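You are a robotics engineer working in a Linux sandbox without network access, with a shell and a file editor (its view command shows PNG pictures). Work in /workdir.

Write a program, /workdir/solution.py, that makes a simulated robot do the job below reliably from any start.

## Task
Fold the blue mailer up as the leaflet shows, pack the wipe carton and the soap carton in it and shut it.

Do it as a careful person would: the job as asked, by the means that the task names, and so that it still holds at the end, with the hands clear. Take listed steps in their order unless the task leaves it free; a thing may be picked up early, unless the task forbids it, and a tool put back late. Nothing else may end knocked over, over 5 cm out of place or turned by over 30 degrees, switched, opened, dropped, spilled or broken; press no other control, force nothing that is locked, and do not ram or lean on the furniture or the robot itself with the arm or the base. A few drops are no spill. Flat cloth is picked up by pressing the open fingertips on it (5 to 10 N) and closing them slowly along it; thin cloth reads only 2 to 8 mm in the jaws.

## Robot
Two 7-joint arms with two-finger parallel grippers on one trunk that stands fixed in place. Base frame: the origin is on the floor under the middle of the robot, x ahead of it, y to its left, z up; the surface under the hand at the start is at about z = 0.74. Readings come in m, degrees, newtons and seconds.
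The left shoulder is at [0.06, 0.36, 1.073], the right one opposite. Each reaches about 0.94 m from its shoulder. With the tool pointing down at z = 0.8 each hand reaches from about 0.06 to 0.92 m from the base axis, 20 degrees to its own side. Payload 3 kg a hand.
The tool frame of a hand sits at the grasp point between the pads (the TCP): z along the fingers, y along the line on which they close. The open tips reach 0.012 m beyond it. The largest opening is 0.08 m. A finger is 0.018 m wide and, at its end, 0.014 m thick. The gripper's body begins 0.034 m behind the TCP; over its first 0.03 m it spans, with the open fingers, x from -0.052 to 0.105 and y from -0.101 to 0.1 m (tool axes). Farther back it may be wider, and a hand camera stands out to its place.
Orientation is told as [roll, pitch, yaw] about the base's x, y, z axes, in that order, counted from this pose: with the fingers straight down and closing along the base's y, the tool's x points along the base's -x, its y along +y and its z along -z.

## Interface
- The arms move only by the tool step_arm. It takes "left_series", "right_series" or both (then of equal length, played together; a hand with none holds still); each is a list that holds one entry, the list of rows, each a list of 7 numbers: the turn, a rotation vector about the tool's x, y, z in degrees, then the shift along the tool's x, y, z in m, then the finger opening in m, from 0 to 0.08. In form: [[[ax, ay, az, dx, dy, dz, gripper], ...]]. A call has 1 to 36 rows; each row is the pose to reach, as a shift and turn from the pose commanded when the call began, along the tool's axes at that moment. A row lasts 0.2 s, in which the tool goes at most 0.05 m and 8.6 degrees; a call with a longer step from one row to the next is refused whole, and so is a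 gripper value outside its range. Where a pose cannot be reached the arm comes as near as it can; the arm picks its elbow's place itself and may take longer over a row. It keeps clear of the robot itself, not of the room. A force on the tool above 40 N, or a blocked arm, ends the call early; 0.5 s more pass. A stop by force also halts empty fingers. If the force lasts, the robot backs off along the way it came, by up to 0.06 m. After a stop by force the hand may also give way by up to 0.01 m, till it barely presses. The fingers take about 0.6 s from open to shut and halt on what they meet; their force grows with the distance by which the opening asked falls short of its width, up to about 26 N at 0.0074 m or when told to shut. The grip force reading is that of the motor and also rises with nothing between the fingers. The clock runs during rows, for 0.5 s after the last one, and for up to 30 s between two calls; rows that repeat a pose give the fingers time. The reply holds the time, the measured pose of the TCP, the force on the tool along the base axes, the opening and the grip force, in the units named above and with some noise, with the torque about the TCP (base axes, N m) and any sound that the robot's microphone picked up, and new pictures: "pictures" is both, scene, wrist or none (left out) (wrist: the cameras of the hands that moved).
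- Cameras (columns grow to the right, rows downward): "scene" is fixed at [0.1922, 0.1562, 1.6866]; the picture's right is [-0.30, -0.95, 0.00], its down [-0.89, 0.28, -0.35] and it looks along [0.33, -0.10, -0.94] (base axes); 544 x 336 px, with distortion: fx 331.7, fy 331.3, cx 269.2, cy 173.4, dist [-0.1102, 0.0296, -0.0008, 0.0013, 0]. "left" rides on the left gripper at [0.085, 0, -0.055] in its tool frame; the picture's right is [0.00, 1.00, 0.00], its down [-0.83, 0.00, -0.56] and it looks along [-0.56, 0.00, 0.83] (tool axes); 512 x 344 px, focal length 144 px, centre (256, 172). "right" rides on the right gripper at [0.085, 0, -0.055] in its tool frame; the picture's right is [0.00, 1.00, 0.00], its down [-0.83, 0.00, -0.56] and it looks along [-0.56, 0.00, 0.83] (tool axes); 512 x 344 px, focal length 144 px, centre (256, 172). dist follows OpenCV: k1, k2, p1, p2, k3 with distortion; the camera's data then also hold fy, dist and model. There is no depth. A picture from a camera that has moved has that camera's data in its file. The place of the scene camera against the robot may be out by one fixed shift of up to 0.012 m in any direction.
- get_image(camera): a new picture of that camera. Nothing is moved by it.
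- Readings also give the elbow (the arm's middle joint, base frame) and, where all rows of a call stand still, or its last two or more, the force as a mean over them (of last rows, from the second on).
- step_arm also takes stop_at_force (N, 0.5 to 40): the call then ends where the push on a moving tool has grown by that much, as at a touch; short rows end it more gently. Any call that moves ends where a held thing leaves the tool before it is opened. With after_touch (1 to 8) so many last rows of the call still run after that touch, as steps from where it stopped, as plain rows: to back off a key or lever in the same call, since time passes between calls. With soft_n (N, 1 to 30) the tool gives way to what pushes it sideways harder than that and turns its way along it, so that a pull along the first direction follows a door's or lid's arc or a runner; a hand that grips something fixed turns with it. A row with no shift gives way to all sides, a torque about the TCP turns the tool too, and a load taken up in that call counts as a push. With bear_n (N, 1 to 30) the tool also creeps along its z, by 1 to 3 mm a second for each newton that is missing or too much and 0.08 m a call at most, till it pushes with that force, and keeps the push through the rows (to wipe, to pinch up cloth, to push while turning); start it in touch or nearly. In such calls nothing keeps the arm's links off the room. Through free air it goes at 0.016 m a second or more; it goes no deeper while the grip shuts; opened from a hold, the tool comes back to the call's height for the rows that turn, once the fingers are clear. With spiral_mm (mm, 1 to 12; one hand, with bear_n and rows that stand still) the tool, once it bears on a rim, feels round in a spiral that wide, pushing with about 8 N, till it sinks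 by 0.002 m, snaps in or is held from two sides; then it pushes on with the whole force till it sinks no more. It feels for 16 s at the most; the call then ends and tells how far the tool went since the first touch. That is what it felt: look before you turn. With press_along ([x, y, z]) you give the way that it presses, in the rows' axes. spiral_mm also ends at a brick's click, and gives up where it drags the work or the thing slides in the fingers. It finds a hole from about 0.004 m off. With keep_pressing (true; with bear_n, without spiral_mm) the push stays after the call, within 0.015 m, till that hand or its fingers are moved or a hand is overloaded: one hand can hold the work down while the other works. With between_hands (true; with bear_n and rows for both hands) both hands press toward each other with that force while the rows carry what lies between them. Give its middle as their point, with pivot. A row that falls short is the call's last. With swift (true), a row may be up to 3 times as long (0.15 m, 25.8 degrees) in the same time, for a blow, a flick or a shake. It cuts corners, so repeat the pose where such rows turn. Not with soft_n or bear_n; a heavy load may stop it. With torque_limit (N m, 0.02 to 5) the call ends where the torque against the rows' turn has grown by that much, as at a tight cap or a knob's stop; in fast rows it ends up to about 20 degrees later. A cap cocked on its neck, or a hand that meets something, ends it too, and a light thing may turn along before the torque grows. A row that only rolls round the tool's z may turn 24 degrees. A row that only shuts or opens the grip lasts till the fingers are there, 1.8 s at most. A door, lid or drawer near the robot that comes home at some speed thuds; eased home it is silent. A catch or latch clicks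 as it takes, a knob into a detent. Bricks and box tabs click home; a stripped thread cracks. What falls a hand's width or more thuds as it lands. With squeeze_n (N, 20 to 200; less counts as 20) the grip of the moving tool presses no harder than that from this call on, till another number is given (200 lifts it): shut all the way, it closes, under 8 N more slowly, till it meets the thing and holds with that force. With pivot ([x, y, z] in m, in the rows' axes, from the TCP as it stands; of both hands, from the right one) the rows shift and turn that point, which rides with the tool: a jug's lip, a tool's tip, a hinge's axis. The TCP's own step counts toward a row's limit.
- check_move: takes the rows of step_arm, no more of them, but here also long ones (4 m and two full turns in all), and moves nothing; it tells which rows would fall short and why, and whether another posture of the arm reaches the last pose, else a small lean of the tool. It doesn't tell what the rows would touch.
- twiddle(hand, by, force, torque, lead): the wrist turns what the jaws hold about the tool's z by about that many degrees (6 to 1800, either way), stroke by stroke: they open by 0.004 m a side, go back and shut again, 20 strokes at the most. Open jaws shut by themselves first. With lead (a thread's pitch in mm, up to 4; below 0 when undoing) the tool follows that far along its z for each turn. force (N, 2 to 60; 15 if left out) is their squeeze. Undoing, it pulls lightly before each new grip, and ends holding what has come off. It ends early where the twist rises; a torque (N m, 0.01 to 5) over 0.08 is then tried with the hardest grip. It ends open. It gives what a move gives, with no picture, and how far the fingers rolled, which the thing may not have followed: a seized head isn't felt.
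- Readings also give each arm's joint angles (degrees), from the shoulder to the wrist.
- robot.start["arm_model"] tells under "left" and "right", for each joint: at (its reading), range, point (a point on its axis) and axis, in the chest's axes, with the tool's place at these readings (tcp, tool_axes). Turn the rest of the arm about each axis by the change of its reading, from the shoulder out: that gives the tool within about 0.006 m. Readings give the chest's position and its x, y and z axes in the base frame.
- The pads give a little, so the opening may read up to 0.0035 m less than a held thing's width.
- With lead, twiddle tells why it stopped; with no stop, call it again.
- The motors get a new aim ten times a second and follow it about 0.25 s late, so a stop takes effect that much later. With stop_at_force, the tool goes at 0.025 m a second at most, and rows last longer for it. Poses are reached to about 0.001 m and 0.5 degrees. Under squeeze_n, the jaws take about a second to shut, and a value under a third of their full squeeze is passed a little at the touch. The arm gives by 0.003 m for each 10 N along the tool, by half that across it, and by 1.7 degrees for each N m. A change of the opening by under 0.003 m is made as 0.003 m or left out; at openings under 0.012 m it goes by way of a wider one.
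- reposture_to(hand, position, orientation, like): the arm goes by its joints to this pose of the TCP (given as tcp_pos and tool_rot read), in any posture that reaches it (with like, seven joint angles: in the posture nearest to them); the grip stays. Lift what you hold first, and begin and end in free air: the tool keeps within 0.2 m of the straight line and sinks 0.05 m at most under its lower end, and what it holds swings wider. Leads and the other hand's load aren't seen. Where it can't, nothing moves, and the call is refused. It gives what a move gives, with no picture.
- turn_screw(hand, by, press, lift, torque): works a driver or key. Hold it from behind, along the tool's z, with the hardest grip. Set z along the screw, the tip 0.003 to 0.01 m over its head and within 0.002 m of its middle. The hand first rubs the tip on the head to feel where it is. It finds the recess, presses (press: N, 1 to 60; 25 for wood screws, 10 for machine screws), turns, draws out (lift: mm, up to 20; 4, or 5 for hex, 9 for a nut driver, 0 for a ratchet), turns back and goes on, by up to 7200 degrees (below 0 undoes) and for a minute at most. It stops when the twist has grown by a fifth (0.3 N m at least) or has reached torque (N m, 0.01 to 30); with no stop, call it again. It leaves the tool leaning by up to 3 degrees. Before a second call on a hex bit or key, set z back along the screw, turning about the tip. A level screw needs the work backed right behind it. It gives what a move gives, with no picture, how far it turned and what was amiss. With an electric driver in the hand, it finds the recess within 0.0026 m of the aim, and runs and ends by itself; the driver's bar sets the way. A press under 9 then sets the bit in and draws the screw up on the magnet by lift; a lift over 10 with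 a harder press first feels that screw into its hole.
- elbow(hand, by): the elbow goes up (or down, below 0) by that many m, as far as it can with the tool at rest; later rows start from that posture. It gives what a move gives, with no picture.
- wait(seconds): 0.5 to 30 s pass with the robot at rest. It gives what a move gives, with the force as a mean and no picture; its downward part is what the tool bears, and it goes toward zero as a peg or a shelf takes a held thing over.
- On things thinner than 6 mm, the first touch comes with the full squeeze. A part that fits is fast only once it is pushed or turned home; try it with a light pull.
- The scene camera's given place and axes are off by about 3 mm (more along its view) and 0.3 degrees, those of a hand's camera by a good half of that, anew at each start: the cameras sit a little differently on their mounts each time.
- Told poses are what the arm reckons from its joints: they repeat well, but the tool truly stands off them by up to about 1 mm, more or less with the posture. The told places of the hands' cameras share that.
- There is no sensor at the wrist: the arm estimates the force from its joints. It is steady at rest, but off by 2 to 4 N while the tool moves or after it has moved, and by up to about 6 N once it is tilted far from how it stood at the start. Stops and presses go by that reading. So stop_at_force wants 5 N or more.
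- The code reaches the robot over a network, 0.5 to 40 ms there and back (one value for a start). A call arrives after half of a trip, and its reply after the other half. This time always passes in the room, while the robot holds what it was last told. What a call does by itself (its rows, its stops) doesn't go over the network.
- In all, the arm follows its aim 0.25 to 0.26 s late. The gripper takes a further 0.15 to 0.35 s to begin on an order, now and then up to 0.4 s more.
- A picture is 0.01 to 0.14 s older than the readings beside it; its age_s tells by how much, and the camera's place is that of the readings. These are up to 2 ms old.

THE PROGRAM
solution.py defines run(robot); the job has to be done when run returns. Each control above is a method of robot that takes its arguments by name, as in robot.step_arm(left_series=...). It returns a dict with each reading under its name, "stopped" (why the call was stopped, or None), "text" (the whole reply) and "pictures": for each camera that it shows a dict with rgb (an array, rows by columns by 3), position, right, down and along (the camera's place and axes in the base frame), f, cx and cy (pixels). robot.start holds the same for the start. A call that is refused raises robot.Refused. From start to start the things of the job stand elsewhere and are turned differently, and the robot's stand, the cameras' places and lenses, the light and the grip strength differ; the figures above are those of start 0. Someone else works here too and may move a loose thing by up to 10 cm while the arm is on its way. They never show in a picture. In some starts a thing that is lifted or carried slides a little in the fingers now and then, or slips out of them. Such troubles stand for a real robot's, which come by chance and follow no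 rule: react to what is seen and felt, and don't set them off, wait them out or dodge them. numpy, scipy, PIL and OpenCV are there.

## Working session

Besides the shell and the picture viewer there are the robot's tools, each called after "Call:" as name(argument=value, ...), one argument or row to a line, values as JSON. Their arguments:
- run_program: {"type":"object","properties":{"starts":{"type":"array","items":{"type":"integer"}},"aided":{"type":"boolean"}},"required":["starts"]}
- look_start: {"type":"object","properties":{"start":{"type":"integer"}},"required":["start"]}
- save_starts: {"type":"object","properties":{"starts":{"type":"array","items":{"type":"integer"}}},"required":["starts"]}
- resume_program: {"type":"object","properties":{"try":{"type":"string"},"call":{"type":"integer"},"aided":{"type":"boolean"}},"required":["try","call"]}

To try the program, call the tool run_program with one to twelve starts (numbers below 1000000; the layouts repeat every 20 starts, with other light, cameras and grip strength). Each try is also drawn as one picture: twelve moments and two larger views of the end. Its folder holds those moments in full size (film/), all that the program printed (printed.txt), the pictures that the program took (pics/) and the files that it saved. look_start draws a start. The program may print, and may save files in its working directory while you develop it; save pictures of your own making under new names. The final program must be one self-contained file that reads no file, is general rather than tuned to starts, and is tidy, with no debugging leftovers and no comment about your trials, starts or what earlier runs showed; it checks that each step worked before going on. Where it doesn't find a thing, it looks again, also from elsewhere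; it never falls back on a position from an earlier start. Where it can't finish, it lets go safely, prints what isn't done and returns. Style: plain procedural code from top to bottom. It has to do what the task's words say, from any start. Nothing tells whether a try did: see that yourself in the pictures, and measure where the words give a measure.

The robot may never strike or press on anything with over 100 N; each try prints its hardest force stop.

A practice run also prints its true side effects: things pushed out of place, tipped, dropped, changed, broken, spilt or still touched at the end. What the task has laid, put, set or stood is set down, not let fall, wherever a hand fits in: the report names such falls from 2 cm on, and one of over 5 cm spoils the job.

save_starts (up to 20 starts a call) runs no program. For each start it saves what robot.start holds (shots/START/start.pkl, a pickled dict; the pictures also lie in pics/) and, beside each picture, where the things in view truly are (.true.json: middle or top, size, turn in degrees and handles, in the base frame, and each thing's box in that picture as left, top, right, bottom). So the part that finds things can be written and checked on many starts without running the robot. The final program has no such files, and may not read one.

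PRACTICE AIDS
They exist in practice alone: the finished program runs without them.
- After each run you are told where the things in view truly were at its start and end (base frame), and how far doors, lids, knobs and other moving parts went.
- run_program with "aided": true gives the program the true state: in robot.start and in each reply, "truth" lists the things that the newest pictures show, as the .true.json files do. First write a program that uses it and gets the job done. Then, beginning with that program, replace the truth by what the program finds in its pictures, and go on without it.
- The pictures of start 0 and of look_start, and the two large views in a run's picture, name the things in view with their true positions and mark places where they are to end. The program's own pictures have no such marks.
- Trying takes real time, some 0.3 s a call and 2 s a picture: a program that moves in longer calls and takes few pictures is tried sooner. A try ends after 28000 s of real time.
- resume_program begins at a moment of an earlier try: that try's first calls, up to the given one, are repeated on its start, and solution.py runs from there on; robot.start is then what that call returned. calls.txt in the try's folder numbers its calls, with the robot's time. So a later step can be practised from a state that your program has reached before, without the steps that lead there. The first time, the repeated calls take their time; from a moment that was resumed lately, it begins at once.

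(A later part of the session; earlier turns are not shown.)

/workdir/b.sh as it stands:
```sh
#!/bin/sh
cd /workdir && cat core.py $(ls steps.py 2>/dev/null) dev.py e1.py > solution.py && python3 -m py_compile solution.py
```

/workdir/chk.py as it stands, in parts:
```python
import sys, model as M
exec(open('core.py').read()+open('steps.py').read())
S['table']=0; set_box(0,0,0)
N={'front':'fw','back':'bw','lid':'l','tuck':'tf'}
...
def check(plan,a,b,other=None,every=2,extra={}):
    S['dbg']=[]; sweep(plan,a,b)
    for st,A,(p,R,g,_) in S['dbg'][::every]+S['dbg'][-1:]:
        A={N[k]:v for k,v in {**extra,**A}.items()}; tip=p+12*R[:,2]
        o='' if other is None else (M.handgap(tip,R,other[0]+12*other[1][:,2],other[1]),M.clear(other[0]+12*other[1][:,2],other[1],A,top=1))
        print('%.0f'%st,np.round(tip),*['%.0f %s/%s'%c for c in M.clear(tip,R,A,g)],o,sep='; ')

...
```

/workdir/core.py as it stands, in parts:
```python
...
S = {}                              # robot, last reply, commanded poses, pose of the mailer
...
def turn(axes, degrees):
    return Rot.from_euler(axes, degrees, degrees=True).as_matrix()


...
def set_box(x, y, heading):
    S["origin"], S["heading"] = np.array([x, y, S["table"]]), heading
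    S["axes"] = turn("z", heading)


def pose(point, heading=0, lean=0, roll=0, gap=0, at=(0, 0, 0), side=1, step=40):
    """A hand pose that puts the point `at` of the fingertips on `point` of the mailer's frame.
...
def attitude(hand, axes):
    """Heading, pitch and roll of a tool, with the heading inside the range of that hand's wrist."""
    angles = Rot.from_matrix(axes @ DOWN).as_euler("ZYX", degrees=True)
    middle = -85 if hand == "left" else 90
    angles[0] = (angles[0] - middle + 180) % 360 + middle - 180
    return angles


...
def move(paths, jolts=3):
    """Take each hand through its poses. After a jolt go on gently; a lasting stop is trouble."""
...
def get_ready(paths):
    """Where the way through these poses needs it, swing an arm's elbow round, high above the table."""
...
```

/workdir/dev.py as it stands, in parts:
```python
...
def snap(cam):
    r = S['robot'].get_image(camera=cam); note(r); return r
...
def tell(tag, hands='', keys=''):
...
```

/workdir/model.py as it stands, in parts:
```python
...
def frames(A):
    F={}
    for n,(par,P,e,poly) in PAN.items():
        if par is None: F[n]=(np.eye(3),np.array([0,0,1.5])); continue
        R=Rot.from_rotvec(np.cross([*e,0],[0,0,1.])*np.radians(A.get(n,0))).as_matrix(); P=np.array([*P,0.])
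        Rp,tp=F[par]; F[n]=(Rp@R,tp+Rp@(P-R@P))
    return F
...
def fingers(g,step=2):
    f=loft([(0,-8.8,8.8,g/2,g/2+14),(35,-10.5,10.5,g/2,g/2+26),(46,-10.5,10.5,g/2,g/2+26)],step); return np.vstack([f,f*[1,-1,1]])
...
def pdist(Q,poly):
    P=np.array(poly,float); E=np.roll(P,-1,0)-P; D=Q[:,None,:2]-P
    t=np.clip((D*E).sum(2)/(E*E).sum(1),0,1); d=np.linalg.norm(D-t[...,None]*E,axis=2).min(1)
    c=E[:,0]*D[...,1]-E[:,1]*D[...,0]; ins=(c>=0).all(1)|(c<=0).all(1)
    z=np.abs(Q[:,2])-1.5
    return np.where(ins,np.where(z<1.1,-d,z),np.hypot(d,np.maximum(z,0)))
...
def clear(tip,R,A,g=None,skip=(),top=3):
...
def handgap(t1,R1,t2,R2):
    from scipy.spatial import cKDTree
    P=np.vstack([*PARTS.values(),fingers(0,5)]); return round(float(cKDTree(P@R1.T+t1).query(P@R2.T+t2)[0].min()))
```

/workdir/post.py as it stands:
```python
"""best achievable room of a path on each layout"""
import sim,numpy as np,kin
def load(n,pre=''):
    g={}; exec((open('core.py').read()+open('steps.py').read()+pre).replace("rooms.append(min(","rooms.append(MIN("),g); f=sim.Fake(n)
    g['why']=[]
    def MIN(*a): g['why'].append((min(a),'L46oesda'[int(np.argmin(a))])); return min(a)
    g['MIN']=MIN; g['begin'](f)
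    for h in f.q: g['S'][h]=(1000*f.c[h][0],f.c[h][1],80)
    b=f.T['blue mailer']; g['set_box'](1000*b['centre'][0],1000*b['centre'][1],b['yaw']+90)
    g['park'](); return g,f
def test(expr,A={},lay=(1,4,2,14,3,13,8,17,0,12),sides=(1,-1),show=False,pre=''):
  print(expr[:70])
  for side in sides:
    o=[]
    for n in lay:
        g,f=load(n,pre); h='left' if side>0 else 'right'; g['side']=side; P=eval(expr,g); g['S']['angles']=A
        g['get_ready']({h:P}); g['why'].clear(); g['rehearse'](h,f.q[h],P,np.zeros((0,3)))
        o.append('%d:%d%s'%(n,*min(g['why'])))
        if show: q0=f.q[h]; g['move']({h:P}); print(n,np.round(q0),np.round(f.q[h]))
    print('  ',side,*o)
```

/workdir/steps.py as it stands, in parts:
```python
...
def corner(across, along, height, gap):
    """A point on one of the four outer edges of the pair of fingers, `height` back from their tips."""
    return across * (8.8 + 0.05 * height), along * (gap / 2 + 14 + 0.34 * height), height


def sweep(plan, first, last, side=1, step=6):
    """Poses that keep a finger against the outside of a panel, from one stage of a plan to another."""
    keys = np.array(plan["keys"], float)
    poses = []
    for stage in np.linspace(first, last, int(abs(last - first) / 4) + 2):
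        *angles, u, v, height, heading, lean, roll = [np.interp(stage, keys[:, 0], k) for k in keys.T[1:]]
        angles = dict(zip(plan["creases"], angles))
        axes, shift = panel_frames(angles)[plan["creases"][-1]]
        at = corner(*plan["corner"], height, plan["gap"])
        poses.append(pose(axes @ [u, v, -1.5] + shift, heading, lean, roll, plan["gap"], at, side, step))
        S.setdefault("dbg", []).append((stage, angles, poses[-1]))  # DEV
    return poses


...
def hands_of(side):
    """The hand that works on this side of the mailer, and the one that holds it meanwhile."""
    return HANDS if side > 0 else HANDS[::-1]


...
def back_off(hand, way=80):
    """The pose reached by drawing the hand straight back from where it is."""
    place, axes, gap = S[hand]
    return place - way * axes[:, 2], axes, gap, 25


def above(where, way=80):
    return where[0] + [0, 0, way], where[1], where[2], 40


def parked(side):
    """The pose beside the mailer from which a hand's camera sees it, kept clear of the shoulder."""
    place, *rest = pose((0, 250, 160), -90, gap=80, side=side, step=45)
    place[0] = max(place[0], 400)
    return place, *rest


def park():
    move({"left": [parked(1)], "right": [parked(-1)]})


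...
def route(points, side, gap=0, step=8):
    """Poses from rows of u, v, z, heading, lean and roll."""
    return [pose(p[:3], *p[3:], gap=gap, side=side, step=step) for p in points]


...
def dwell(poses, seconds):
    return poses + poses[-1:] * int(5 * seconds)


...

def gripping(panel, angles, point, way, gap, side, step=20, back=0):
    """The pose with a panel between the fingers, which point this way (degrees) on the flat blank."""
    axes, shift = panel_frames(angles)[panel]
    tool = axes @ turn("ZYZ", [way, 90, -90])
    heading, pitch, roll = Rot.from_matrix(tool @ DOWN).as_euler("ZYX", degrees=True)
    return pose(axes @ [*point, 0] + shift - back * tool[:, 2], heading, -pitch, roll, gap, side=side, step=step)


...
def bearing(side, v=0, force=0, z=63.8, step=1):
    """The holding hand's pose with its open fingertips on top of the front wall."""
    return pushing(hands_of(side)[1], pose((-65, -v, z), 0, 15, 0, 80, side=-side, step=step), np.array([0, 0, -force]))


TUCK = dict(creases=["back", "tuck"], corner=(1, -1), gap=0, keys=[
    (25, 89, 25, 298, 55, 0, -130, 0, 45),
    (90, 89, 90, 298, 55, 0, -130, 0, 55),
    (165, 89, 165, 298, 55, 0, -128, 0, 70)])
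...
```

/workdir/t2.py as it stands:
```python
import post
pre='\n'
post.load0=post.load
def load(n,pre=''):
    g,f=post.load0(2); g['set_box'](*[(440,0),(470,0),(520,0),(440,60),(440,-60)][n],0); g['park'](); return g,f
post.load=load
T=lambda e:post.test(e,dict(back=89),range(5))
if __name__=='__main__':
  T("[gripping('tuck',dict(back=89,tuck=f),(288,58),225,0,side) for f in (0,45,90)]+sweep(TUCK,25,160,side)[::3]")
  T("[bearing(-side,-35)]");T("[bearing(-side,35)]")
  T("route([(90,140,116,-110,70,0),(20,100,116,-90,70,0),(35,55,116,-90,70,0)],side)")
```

```bash
cd /workdir && python3 - <<'E'
s=open('steps.py').read()
s=s.replace('''        at = corner(*plan["corner"], height, plan["gap"])
        poses.append(pose(axes @ [u, v, -1.5] + shift, heading, lean, roll, plan["gap"], at, side, step))
''','''        if "corner" in plan:
            at, off = corner(*plan["corner"], height, plan["gap"]), 0
        else:
            at, off = (0, 0, 0), np.abs(axes[:, 2] @ turn("ZYX", [heading, -lean, roll])) @ corner(1, 1, 0, plan["gap"])
        poses.append(pose(axes @ [u, v, -1.5 - off] + shift, heading, lean, roll, plan["gap"], at, side, step))
''')
s=s.replace("step=20, back=0):","step=20, back=0, camera=-90):").replace("[way, 90, -90]","[way, 90, camera]")
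i=s.index('TUCK = dict')
s=s[:i]+'''TUCK = dict(creases=["back", "tuck"], gap=0, keys=[
    (20, 89, 20, 293, 58, 0, -10, 0, -55),
    (60, 89, 60, 294, 58, 0, 5, 0, -55),
    (100, 89, 100, 297, 58, 0, 20, 15, -55),
    (165, 89, 165, 292, 62, 0, 25, 25, -65)])
WING = dict(creases=["back", "tuck", "wing+"], gap=0, keys=[
    (-22, 89, 90, -22, 180, 130, 0, -105, 70, 0),
    (30, 89, 90, 30, 180, 134, 0, -100, 70, 0),
    (90, 89, 90, 90, 180, 138, 0, -90, 72, 0),
    (160, 89, 90, 160, 180, 138, 0, -90, 78, 0)])
'''
open('steps.py','w').write(s)
E
cat > t1.py <<'E'
exec(open('chk.py').read())
H=bearing(1,35)
for way in (240,250):
  for f in (0,30,60,90):
    p,R,g,_=gripping('tuck',dict(back=89,tuck=f),(290,64),way,0,1,camera=90); tip=p+12*R[:,2]; A=dict(bw=89,fw=90,tf=f,low=90,lwt=90,liw=90,lfe=90,lbe=90)
    print(f,attitude('left',R),M.clear(tip,R,A,40,skip=('tf',)),M.handgap(tip,R,H[0]+12*H[1][:,2],H[1]))
X={'front':90,'outer+':90,'top+':90,'inner+':90,'front ear+':90,'back ear+':90}
check(TUCK,20,160,H,4,X)
check(WING,-22,156,bearing(1,-20),5,X)
E
python3 t1.py; cat > t3.py <<'E'
from t2 import *
T("[gripping('tuck',dict(back=89,tuck=f),(290,64),245,0,side,camera=90) for f in (0,45,90)]+sweep(TUCK,20,160,side)[::3]")
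T("sweep(WING,-22,160,side)[::3]")
E
python3 t3.py
```

```text
0 [91.7 60.   2. ] [(22.8, 'body', 'tf'), (38.8, 'block', 'llw'), (208.7, 'block', 'table')] 54
30 [ 50.   49.2 -47.9] [(22.8, 'body', 'tf'), (35.9, 'block', 'llw'), (181.7, 'body', 'table')] 19
60 [ 34.   26.5 -73.3] [(22.8, 'body', 'tf'), (28.9, 'block', 'llw'), (126.9, 'body', 'table')] 1
90 [ 30.    0.9 -89.5] [(19.4, 'block', 'llw'), (22.2, 'body', 'lwt'), (22.8, 'body', 'tf')] 1
0 [92.7 70.   2.9] [(21.8, 'body', 'tf'), (25.8, 'block', 'llw'), (196.5, 'block', 'table')] 56
30 [ 36.9  55.3 -58.3] [(21.8, 'body', 'tf'), (23.0, 'block', 'llw'), (47.1, 'block', 'l')] 19
60 [ 23.   28.9 -78.4] [(16.1, 'block', 'llw'), (21.8, 'body', 'tf'), (47.0, 'block', 'l')] 1
90 [ 20.    0.9 -89.7] [(7.6, 'block', 'llw'), (21.8, 'body', 'tf'), (22.8, 'body', 'lwt')] 1
20; [ 65.  58. 232.]; -22 fing/tf; 14 body/llw; 24 body/tf; (76, [(95.6, 'cam', 'table')])
36; [ 56.  58. 232.]; -20 fing/tf; 13 body/llw; 26 body/tf; (59, [(95.6, 'cam', 'table')])
51; [ 45.  58. 228.]; -16 fing/tf; 13 body/llw; 27 body/tf; (42, [(95.6, 'cam', 'table')])
67; [ 35.  58. 221.]; -11 fing/tf; 26 body/llw; 28 body/tf; (22, [(95.6, 'cam', 'table')])
82; [ 26.  58. 211.]; -9 fing/tf; 30 body/tf; 153 body/table; (2, [(95.6, 'cam', 'table')])
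98; [ 21.  58. 197.]; -8 fing/tf; 32 body/tf; 139 body/table; (0, [(95.6, 'cam', 'table')])
113; [ 21.  59. 184.]; -15 fing/tf; 32 body/tf; 46 block/llw; (1, [(95.6, 'cam', 'table')])
129; [ 25.  60. 173.]; -13 fing/tf; 34 body/tf; 36 block/llw; (1, [(95.6, 'cam', 'table')])
144; [ 31.  61. 163.]; -12 fing/tf; 25 fing/l; 26 block/llw; (1, [(95.6, 'cam', 'table')])
160; [ 40.  62. 156.]; -10 fing/tf; 15 fing/l; 17 block/llw; (1, [(95.6, 'cam', 'table')])
160; [ 40.  62. 156.]; -10 fing/tf; 15 fing/l; 17 block/llw; (1, [(95.6, 'cam', 'table')])
-22; [ 95. 121. 117.]; -23 fing/llw; 18 body/llw; 18 block/llw; (123, [(95.6, 'cam', 'table')])
-2; [ 84. 131. 117.]; -17 fing/llw; 24 body/llw; 24 block/llw; (122, [(95.6, 'cam', 'table')])
18; [ 68. 136. 117.]; -11 fing/llw; 31 block/llw; 31 body/llw; (116, [(95.6, 'cam', 'table')])
37; [ 51. 134. 118.]; -5 fing/llw; 37 block/llw; 37 body/llw; (106, [(95.6, 'cam', 'table')])
57; [ 35. 125. 118.]; -1 fing/llw; 33 fing/l; 44 cam/table; (90, [(95.6, 'cam', 'table')])
77; [ 24. 109. 118.]; -3 fing/llw; 30 fing/l; 43 cam/table; (68, [(95.6, 'cam', 'table')])
97; [ 20.  92. 118.]; -24 fing/llw; 28 fing/l; 41 cam/table; (49, [(95.6, 'cam', 'table')])
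116; [ 20.  80. 118.]; -21 fing/llw; 24 fing/l; 27 body/llw; (38, [(95.6, 'cam', 'table')])
136; [ 25.  68. 118.]; -18 fing/llw; 16 body/llw; 16 fing/l; (26, [(95.6, 'cam', 'table')])
156; [ 34.  56. 118.]; -27 fing/llw; 5 fing/l; 5 body/llw; (15, [(95.6, 'cam', 'table')])
156; [ 34.  56. 118.]; -27 fing/llw; 5 fing/l; 5 body/llw; (15, [(95.6, 'cam', 'table')])
[gripping('tuck',dict(back=89,tuck=f),(290,64),245,0,side,camera=90) f
   1 0:32L 1:38L 2:426 3:33L 4:15L
   -1 0:-38L 1:-33e 2:-100L 3:-69L 4:-246
sweep(WING,-22,160,side)[::3]
   1 0:41L 1:446 2:476 3:38L 4:416
   -1 0:41L 1:446 2:476 3:416 4:38L
```

```bash
cd /workdir && python3 - <<'E'
s=open('chk.py').read()
s=s.replace("print('%.0f'%st,np.round(tip),*['%.0f %s/%s'%c for c in M.clear(tip,R,A,g)],o,sep='; ')",
"""n=N[plan['creases'][-1]]; Rp,t=M.frames(A)[n]; Q=(M.fingers(g,2)@R.T+tip-t)@Rp; m=(M.pdist(Q*[1,1,0],M.PAN[n][3])<=0); k=Q[m][Q[m,2].argmax()] if m.any() else np.zeros(3)
        print('%.0f'%st,np.round(tip),np.round(k+[0,0,1.5]),*['%.0f %s/%s'%c for c in M.clear(tip,R,A,g,skip=(n,))],o,sep='; ')""").replace("(M.handgap(tip,R,other[0]+12*other[1][:,2],other[1]),M.clear(other[0]+12*other[1][:,2],other[1],A,top=1))","M.handgap(tip,R,other[0]+12*other[1][:,2],other[1])")
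open('chk.py','w').write(s)
s=open('steps.py').read()
i=s.index('WING = dict')
s=s[:i]+'''WING = dict(creases=["back", "tuck", "wing+"], gap=0, keys=[
    (-22, 89, 90, -22, 184, 130, 0, -10, 0, -70),
    (30, 89, 90, 30, 184, 134, 0, -10, 0, -70),
    (90, 89, 90, 90, 184, 135, 0, 0, 0, -70),
    (160, 89, 90, 160, 184, 141, 0, 12, 8, -70)])
'''
open('steps.py','w').write(s)
E
sed -i 's/bearing(1,35)/bearing(1,-35)/; s/bearing(1,-20)/bearing(1,0)/; s/for way in (240,250)/for way in (245,)/' t1.py; python3 t1.py; sed -i '2d' t3.py; python3 t3.py
```

```text
0 [92.1 65.   2.4] [(22.2, 'body', 'tf'), (32.3, 'block', 'llw'), (202.5, 'block', 'table')] 80
30 [ 43.9  52.4 -52.7] [(22.2, 'body', 'tf'), (29.4, 'block', 'llw'), (178.0, 'body', 'table')] 43
60 [ 28.5  27.8 -75.8] [(22.2, 'body', 'tf'), (22.5, 'block', 'llw'), (124.8, 'body', 'table')] 34
90 [ 25.    0.9 -89.6] [(13.3, 'block', 'llw'), (22.2, 'body', 'tf'), (22.5, 'body', 'lwt')] 12
20; [ 65.  58. 232.]; [285.  67.  -0.]; 14 body/llw; 24 body/tf; 47 body/l; 109
36; [ 56.  58. 232.]; [289.  67.  -0.]; 13 body/llw; 26 body/tf; 176 body/table; 97
51; [ 45.  58. 228.]; [293.  66.   0.]; 13 body/llw; 27 body/tf; 30 fing/l; 83
67; [ 35.  58. 221.]; [298.  65.  -0.]; 26 body/llw; 28 body/tf; 31 fing/l; 66
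82; [ 26.  58. 211.]; [302.  64.  -0.]; 30 body/tf; 153 body/table; 212 cam/table; 45
98; [ 21.  58. 197.]; [306.  64.  -0.]; 32 body/tf; 139 body/table; 190 cam/table; 24
113; [ 21.  59. 184.]; [292.  70.  -0.]; 32 body/tf; 46 block/llw; 47 block/l; 11
129; [ 25.  60. 173.]; [293.  71.  -0.]; 34 body/tf; 36 block/llw; 42 block/l; 2
144; [ 31.  61. 163.]; [295.  72.  -0.]; 25 fing/l; 26 block/llw; 31 fing/llw; 1
160; [ 40.  62. 156.]; [296.  73.   0.]; 15 fing/l; 17 block/llw; 22 fing/llw; 1
160; [ 40.  62. 156.]; [296.  73.   0.]; 15 fing/l; 17 block/llw; 22 fing/llw; 1
-22; [ 90. 123. 121.]; [218. 148.   6.]; 13 body/llw; 31 fing/l; 35 block/llw; 110
-2; [ 79. 131. 121.]; [197. 128.  -0.]; 18 body/llw; 42 body/table; 113 wrist/table; 110
18; [ 65. 135. 122.]; [197. 133.  -0.]; 23 body/llw; 42 body/table; 113 wrist/table; 106
37; [ 49. 132. 122.]; [197. 137.   0.]; 29 body/llw; 43 body/table; 113 wrist/table; 95
57; [ 36. 123. 122.]; [197. 140.  -0.]; 33 body/llw; 33 fing/l; 43 body/table; 78
77; [ 26. 109. 122.]; [197. 143.  -0.]; 37 body/llw; 41 fing/l; 43 body/table; 58
97; [ 22.  94. 122.]; [197. 128.   0.]; 28 body/tf; 32 body/llw; 42 body/l; 37
116; [ 22.  80. 122.]; [198. 132.  -0.]; 15 body/tf; 29 body/llw; 34 fing/tf; 17
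136; [ 27.  65. 122.]; [198. 136.  -0.]; 1 body/tf; 22 block/llw; 23 block/l; 0
156; [ 37.  52. 122.]; [198. 141.   0.]; -14 body/tf; 10 block/llw; 10 block/l; 1
156; [ 37.  52. 122.]; [198. 141.   0.]; -14 body/tf; 10 block/llw; 10 block/l; 1
sweep(WING,-22,160,side)[::3]
   1 0:52o 1:52o 2:53o 3:49L 4:49o
   -1 0:52o 1:53o 2:54o 3:49o 4:49L
```

```bash
cd /workdir && python3 - <<'E'
s=open('steps.py').read()
i=s.index('TUCK = dict')
s=s[:i]+'''TUCK = dict(creases=["back", "tuck"], gap=0, keys=[
    (20, 89, 20, 300, 64, 0, -5, -10, -60),
    (60, 89, 60, 298, 64, 0, 5, -15, -60),
    (100, 89, 100, 301, 64, 0, 18, -20, -62),
    (165, 89, 165, 294, 66, 0, 30, -25, -72)])
WING = dict(creases=["back", "tuck", "wing+"], gap=0, keys=[
    (-22, 89, 90, -22, 178, 130, 0, -112, 72, 0),
    (30, 89, 90, 30, 178, 136, 0, -100, 72, 0),
    (80, 89, 90, 80, 178, 131, 0, -90, 74, 0),
    (100, 89, 90, 100, 178, 146, 0, -90, 76, 0),
    (160, 89, 90, 160, 178, 141, 0, -93, 80, 0)])
'''
open('steps.py','w').write(s)
E
sed -i 's/bearing(1,0)/bearing(1,-20)/; s/(0,30,60,90)/(80,)/' t1.py; python3 t1.py
```

```text
80 [ 25.4  10.  -85.3] [(16.5, 'block', 'llw'), (22.2, 'body', 'tf'), (35.4, 'fing', 'l')] 22
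20; [ 65.  64. 240.]; [293.  72.  -0.]; 13 body/llw; 32 body/tf; 173 body/table; 120
36; [ 54.  64. 237.]; [297.  71.   0.]; 12 body/llw; 32 body/tf; 171 body/table; 111
51; [ 42.  64. 232.]; [301.  70.  -0.]; 27 body/llw; 32 body/tf; 34 fing/l; 102
67; [ 31.  64. 222.]; [306.  69.  -0.]; 32 body/tf; 40 fing/l; 47 body/l; 90
82; [ 22.  64. 211.]; [294.  72.  -0.]; 31 body/tf; 35 block/llw; 44 block/l; 78
98; [ 16.  64. 199.]; [301.  72.  -0.]; 26 block/llw; 32 body/tf; 39 block/l; 66
113; [ 17.  64. 185.]; [304.  71.  -0.]; 19 block/llw; 31 body/tf; 36 block/l; 51
129; [ 22.  65. 172.]; [307.  71.  -0.]; 10 block/llw; 31 body/tf; 35 body/l; 37
144; [ 32.  65. 160.]; [308.  71.  -0.]; -3 block/llw; 20 fing/l; 22 fing/llw; 25
160; [ 41.  66. 153.]; [282.  68.   0.]; -12 block/llw; 10 fing/l; 14 fing/llw; 18
160; [ 41.  66. 153.]; [282.  68.   0.]; -12 block/llw; 10 fing/l; 14 fing/llw; 18
-22; [ 95. 121. 115.]; [193. 146.   7.]; 21 body/llw; 21 block/llw; 36 fing/l; 137
-2; [ 83. 132. 115.]; [191. 148.   1.]; 27 block/llw; 27 body/llw; 39 cam/table; 131
18; [ 68. 137. 115.]; [186. 139.  -0.]; 34 block/llw; 34 body/llw; 40 cam/table; 121
37; [ 50. 134. 116.]; [186. 144.   0.]; 38 block/llw; 38 body/llw; 39 cam/table; 107
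57; [ 37. 123. 116.]; [186. 145.   0.]; 31 fing/l; 38 cam/table; 101 wrist/table; 88
77; [ 29. 108. 116.]; [186. 145.   0.]; 25 fing/l; 37 cam/table; 99 wrist/table; 66
97; [ 14.  91. 116.]; [187. 130.  -0.]; 34 cam/table; 35 fing/l; 96 wrist/table; 49
116; [ 15.  77. 116.]; [187. 133.  -0.]; 24 body/llw; 26 body/l; 28 fing/l; 37
136; [ 21.  64. 116.]; [187. 135.  -0.]; 12 body/llw; 13 body/l; 17 fing/l; 26
156; [ 32.  53. 116.]; [187. 138.  -0.]; 2 body/llw; 2 body/l; 4 fing/l; 17
156; [ 32.  53. 116.]; [187. 138.  -0.]; 2 body/llw; 2 body/l; 4 fing/l; 17
```

```bash
cd /workdir && python3 - <<'E'
s=open('steps.py').read()
i=s.index('TUCK = dict')
s=s[:i]+'''TUCK = dict(creases=["back", "tuck"], gap=0, keys=[
    (20, 89, 20, 300, 64, 0, -5, -10, -60),
    (60, 89, 60, 296, 64, 0, 5, -15, -60),
    (100, 89, 100, 300, 64, 0, 20, -15, -62),
    (135, 89, 135, 293, 66, 0, 33, -15, -68),
    (165, 89, 165, 297, 68, 0, 42, -12, -74)])
WING = dict(creases=["back", "tuck", "wing+"], gap=0, keys=[
    (-25, 89, 90, -25, 178, 130, 0, -112, 72, 0),
    (30, 89, 90, 30, 178, 133, 0, -100, 72, 0),
    (80, 89, 90, 80, 178, 130, 0, -90, 74, 0),
    (100, 89, 90, 100, 178, 148, 0, -90, 76, 0),
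    (160, 89, 90, 160, 178, 138, 0, -95, 80, 0)])


def bear_on_front(side, v):
    holder = hands_of(side)[1]
    move({holder: route([(-90, 200, 130, -60, 5, 0)], -side, 80, 40) + [bearing(side, v, z=110, step=40), bearing(side, v, z=68, step=15)]})
    move({holder: [bearing(side, v, 19)]})


def leave_front(side, v):
    holder = hands_of(side)[1]
    move({holder: [bearing(side, v, step=2), bearing(side, v, z=110, step=20)] + route([(-90, 200, 130, -60, 5, 0)], -side, 80, 40) + [parked(-side)]})


def bend_tuck():
    def at(angle, gap, back=0):
        return gripping("tuck", dict(back=89, tuck=angle), (290, 64), 245, gap, 1, 20, back, 90)

    way_in = route([(-60, 240, 240, -20, 0, -20), (20, 200, 290, 20, -35, -50)], 1, 60, 40)
    get_ready({"left": way_in + [at(0, 60, 60), at(0, 0), at(45, 0), at(85, 0)] + sweep(TUCK, 20, 157)[::3], "right": [bearing(1, -35)]})
    move({"left": way_in + [at(0, 60, 60)]})
    bear_on_front(1, -35)
    move({"left": [at(0, 60)]})
    move({"left": [at(0, 0)]})
    tell("pinch", "lr", "l tf box")  # DEV
    move({"left": dwell([at(angle, 0) for angle in range(5, 90, 5)], 1)})
    tell("turned", "lr", "l tf box")  # DEV
    move({"left": [at(75, 40)]})
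    move({"left": [at(60, 40, 55), above(at(45, 0, 55), 30)] + sweep(TUCK, 20, 24, 1, 25)})
    tell("free", "", "l tf")  # DEV
    for a, b in ((24, 70), (70, 110), (110, 140), (140, 157)):  # DEV
        move({"left": sweep(TUCK, a, b)})
        tell(b, "l", "l tf box")  # DEV
    move({"left": dwell(sweep(TUCK, 157, 157), 4.5) + sweep(TUCK, 157, 70, 1, 12)})
    move({"left": [back_off("left", 110), way_in[0]]})
    tell("free", "", "l tf llw box")  # DEV
    leave_front(1, -35)


def bend_wing(side):
    worker, holder = hands_of(side)
    k = "lr"[side < 0]  # DEV
    way_in = route([(40, 240, 150, -100, 45, 0), (110, 185, 125, -112, 72, 0)], side, 0, 35)
    get_ready({worker: way_in + sweep(WING, -25, 155, side)[::3], holder: [bearing(side, -20)]})
    move({worker: way_in})
    bear_on_front(side, -20)
    for a, b in ((-25, 30), (30, 80), (80, 120), (120, 155)):  # DEV
        move({worker: sweep(WING, a, b, side, 12)})
        tell(b, k, f"l {k}lw box")  # DEV
    move({worker: dwell(sweep(WING, 155, 155, side), 4.5) + sweep(WING, 155, 100, side, 12)})
    move({worker: [back_off(worker, 110)]})
    tell("free", "", f"l tf {k}lw box")  # DEV
    leave_front(side, -20)
'''
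s=s.replace("pose((0, 250, 160), -90","pose((-20, 250, 160), -90")
open('steps.py','w').write(s)
E
python3 t1.py | sed -n '7,12p;21,23p'
cat > e1.py <<'E'

def trial():
    S['angles']=dict(back=89); set_box(436,-4,-0.6)
    bend_tuck(); park()
    bend_wing(1); park()
    bend_wing(-1); park(); snap('right'); snap('left'); snap('scene')
    print([(h[0],round(r)) for h,r,c in S['rooms']])
E
./b.sh; tail -5 runs/045_start2/calls.txt
```

```text
98; [ 17.  64. 199.]; [299.  72.  -0.]; 30 block/llw; 32 body/tf; 44 block/l; 58
113; [ 19.  65. 186.]; [301.  72.   0.]; 25 block/llw; 33 body/tf; 43 block/l; 41
129; [ 25.  66. 174.]; [302.  73.  -0.]; 21 block/llw; 28 fing/l; 34 body/tf; 23
144; [ 32.  67. 162.]; [305.  74.  -0.]; 16 block/llw; 21 fing/l; 23 body/lwt; 4
160; [ 43.  68. 150.]; [308.  74.  -0.]; 5 body/lwt; 6 body/low; 9 body/liw; 2
160; [ 43.  68. 150.]; [308.  74.  -0.]; 5 body/lwt; 6 body/low; 9 body/liw; 2
136; [ 22.  65. 116.]; [187. 134.   0.]; 12 body/llw; 13 body/l; 16 fing/l; 29
156; [ 33.  56. 116.]; [187. 136.   0.]; 2 fing/l; 3 body/l; 3 body/llw; 23
156; [ 33.  56. 116.]; [187. 136.   0.]; 2 fing/l; 3 body/l; 3 body/llw; 23
170 403.9 s step_arm
171 406.7 s step_arm
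172 406.7 s get_image
173 406.7 s get_image
174 406.7 s get_image
```

```bash
cd /workdir && sed -i 's/(135, 89, 135, 293, 66, 0, 33, -15, -68)/(135, 89, 135, 293, 68, 0, 29, -17, -66)/; s/(165, 89, 165, 297, 68, 0, 42, -12, -74)/(165, 89, 165, 294, 70, 0, 35, -17, -70)/' steps.py && python3 t1.py | sed -n '9,11p'; ./b.sh
```

```text
129; [ 25.  67. 174.]; [302.  75.  -0.]; 17 block/llw; 27 fing/l; 34 fing/llw; 31
144; [ 33.  69. 162.]; [305.  76.  -0.]; 8 block/llw; 19 fing/l; 24 fing/llw; 17
160; [ 43.  70. 153.]; [280.  72.  -0.]; -1 block/llw; 10 fing/l; 15 fing/llw; 8
```

Call:
resume_program(
  try="045_start2",
  call=171,
  aided=true,
)

```text
start 2: the program ran to its end; ended at 553 s after 47 calls; force stops 0; side effects: none; picture: runs/046_start2/film.png
truly, at the start (base frame, m): blue mailer middle [0.413, 0.049, 0.741], turned -89.0 degrees; wipe carton middle [0.625, 0.256, 0.749], turned 5.0 degrees; blue mailer inside top [0.417, 0.049, 0.743], turned -89.0 degrees; soap carton middle [0.554, -0.228, 0.749], turned -51.0 degrees; blue mailer left lid wing middle [0.603, 0.166, 0.741], turned to 0.0 degrees (shut 90.0, open 0.0); blue mailer left back ear middle [0.506, 0.178, 0.741], turned to 0.0 degrees (shut 90.0, open 0.0); blue mailer left wall top middle [0.411, 0.219, 0.741], turned to 0.0 degrees (shut 90.0, open 0.0); blue mailer left inner wall middle [0.411, 0.253, 0.741], turned to 0.0 degrees (shut 90.0, open 0.0); blue mailer left outer wall middle [0.412, 0.184, 0.741], turned to 0.0 degrees (shut 90.0, open 0.0); blue mailer lid middle [0.603, 0.051, 0.741], turned to 0.0 degrees (shut 90.0, open 0.0); blue mailer back wall middle [0.509, 0.05, 0.741], turned to -0.0 degrees (shut 90.0, open 0.0); yellow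 t-shirt middle [0.521, 0.45, 0.772], its own corners (two of the hem, then the upper outer ends) [[0.442, 0.445, 0.741], [0.514, 0.454, 0.741], [0.57, 0.351, 0.741], [0.466, 0.526, 0.741]], the middle of its top edge [0.605, 0.427, 0.745], 20% lying open; blue mailer tuck flap middle [0.693, 0.052, 0.741], turned to -0.0 degrees (shut 90.0, open 0.0); blue mailer left front ear middle [0.318, 0.177, 0.741], turned to -0.0 degrees (shut 90.0, open 0.0); mailer leaflet middle [0.835, 0.014, 0.873], turned -92.0 degrees; blue mailer right lid wing middle [0.605, -0.065, 0.741], turned to 0.0 degrees (shut 90.0, open 0.0)
truly, at the end (base frame, m): blue mailer middle [0.436, -0.003, 0.741], turned -91.0 degrees; wipe carton middle [0.439, 0.03, 0.752], turned -1.0 degrees; blue mailer inside top [0.44, -0.003, 0.743], turned -91.0 degrees; soap carton middle [0.438, -0.038, 0.752], turned 179.0 degrees; blue mailer left lid wing middle [0.48, 0.088, 0.869], turned to 89.8 degrees (shut 90.0, open 0.0); blue mailer right lid wing middle [0.478, -0.096, 0.869], turned to 88.6 degrees (shut 90.0, open 0.0); blue mailer left wall top middle [0.438, 0.097, 0.805], turned to 89.8 degrees (shut 90.0, open 0.0); blue mailer right wall top middle [0.435, -0.104, 0.805], turned to 80.0 degrees (shut 90.0, open 0.0); blue mailer left outer wall middle [0.438, 0.1, 0.773], turned to 89.6 degrees (shut 90.0, open 0.0); blue mailer right outer wall middle [0.435, -0.107, 0.773], turned to 89.6 degrees (shut 90.0, open 0.0); blue mailer right inner wall middle [0.435, -0.1, 0.775], turned to 99.3 degrees (shut 90.0, open 0.0); blue mailer left inner wall middle [0.437, 0.093, 0.774], turned to 89.5 degrees (shut 90.0, open 0.0); blue mailer tuck flap middle [0.475, -0.004, 0.929],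 turned to 91.4 degrees (shut 90.0, open 0.0); yellow t-shirt middle [0.521, 0.45, 0.772], its own corners (two of the hem, then the upper outer ends) [[0.442, 0.445, 0.741], [0.514, 0.454, 0.741], [0.57, 0.351, 0.741], [0.466, 0.526, 0.741]], the middle of its top edge [0.605, 0.427, 0.745], 20% lying open; blue mailer lid middle [0.502, -0.004, 0.867], turned to -0.7 degrees (shut 90.0, open 0.0); blue mailer front wall middle [0.373, -0.003, 0.773], turned to 90.1 degrees (shut 90.0, open 0.0)
truly, parts that move: blue mailer left lid wing turns from 90 (shut) to 0 (open) degrees: 0 at the start, 0 to 154.6 on the way, 89.8 at the end; blue mailer left back ear turns from 90 (shut) to 0 (open) degrees: 0 at the start, 0 to 0 on the way, 0 at the end; blue mailer left wall top turns from 90 (shut) to 0 (open) degrees: 0 at the start, 0 to 89.9 on the way, 89.8 at the end; blue mailer left inner wall turns from 90 (shut) to 0 (open) degrees: 0 at the start, 0 to 89.5 on the way, 89.5 at the end; blue mailer left outer wall turns from 90 (shut) to 0 (open) degrees: 0 at the start, 0 to 89.6 on the way, 89.6 at the end; blue mailer lid turns from 90 (shut) to 0 (open) degrees: 0 at the start, -3.3 to 8.7 on the way, -0.7 at the end; blue mailer back wall turns from 90 (shut) to 0 (open) degrees: -0 at the start, -0 to 91.2 on the way, 89.6 at the end; blue mailer tuck flap turns from 90 (shut) to 0 (open) degrees: -0 at the start, -0 to 155.3 on the way, 91.4 at the end
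pinch L [ 67.6  64.2 227.9] e [-0.4  0.2  0.4] F [-1  6 -1] w2.7 R [-64.5 -35.5  64. ] e [2.2 1.4 7.4] F [ 1  0 23] w79.4 l=-0.5 tf=0.3 box [0 0 2] -0.4 0
turned L [ 29.   64.3 193.6] e [-0.   0.3  0.6] F [-2  5  2] w2.7 R [-64.5 -35.4  64. ] e [2.2 1.5 7.4] F [ 1  0 22] w79.6 l=0.1 tf=84.5 box [0 0 1] -0.4 0
free l=1.4 tf=43.3
70 L [ 29.8  65.  219.2] e [-0.3  1.   0. ] F [1 5 2] w0.0 l=4.2 tf=57.5 box [0 0 2] -0.4 0
110 L [ 18.   64.8 191.1] e [-0.2 -0.3  2.2] F [-2  4  7] w0.0 l=8.7 tf=105.4 box [0 0 1] -0.4 0
140 L [ 29.7  68.1 166.6] e [-1.  -0.2  1.1] F [-1  2  3] w0.0 l=3.0 tf=144.0 box [0 0 1] -0.4 0
157 L [ 40.6  69.6 155. ] e [-1.   0.2  0.8] F [-3  2  2] w0.0 l=-1.2 tf=155.3 box [0 0 1] -0.4 0
free l=-1.4 tf=91.5 llw=0.0 box [0 0 2] -0.4 0
30 L [ 58.5 135.2 116.1] e [0.7 0.6 0.5] F [ 1  6 -1] w0.0 l=5.8 llw=13.2 box [0 1 3] -0.4 1
80 L [ 30.  105.8 115.9] e [ 0.4  0.9 -0.1] F [-1  8 -2] w0.0 l=1.4 llw=76.8 box [0 1 3] -0.4 1
120 L [ 15.3  75.3 116.8] e [0.1 0.6 0.5] F [-1  9 -2] w0.0 l=2.2 llw=125.9 box [0 0 2] -0.4 1
155 L [ 32.3  56.2 116.2] e [-0.2  0.3  0.1] F [-4  8  0] w0.0 l=-0.9 llw=154.6 box [0 0 1] -0.4 0
free l=-0.7 tf=91.5 llw=89.9 box [0 0 1] -0.4 0
30 R [  58.2 -134.9  115.8] e [ 0.4 -0.4  0.2] F [ 4 -2  1] w0.0 l=2.3 rlw=21.3 box [0 1 2] -0.4 1
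80 R [  30.5 -105.2  115.9] e [ 0.7 -0.3 -0.2] F [ 3 -1  1] w0.0 l=0.5 rlw=77.0 box [0 1 3] -0.4 1
120 R [ 15.5 -75.2 117.1] e [ 0.2 -0.6  0.7] F [ 3 -3  1] w0.0 l=2.3 rlw=126.0 box [0 1 3] -0.4 2
155 R [ 32.7 -56.4 116.3] e [-0.  -0.5  0.3] F [ 0 -2  3] w0.0 l=-1.6 rlw=152.9 box [0 1 2] -0.4 0
free l=-0.7 tf=91.4 rlw=88.6 box [0 1 2] -0.4 0
[('l', 33), ('r', 23), ('l', 33), ('r', 22), ('r', 31), ('l', 23)]
```

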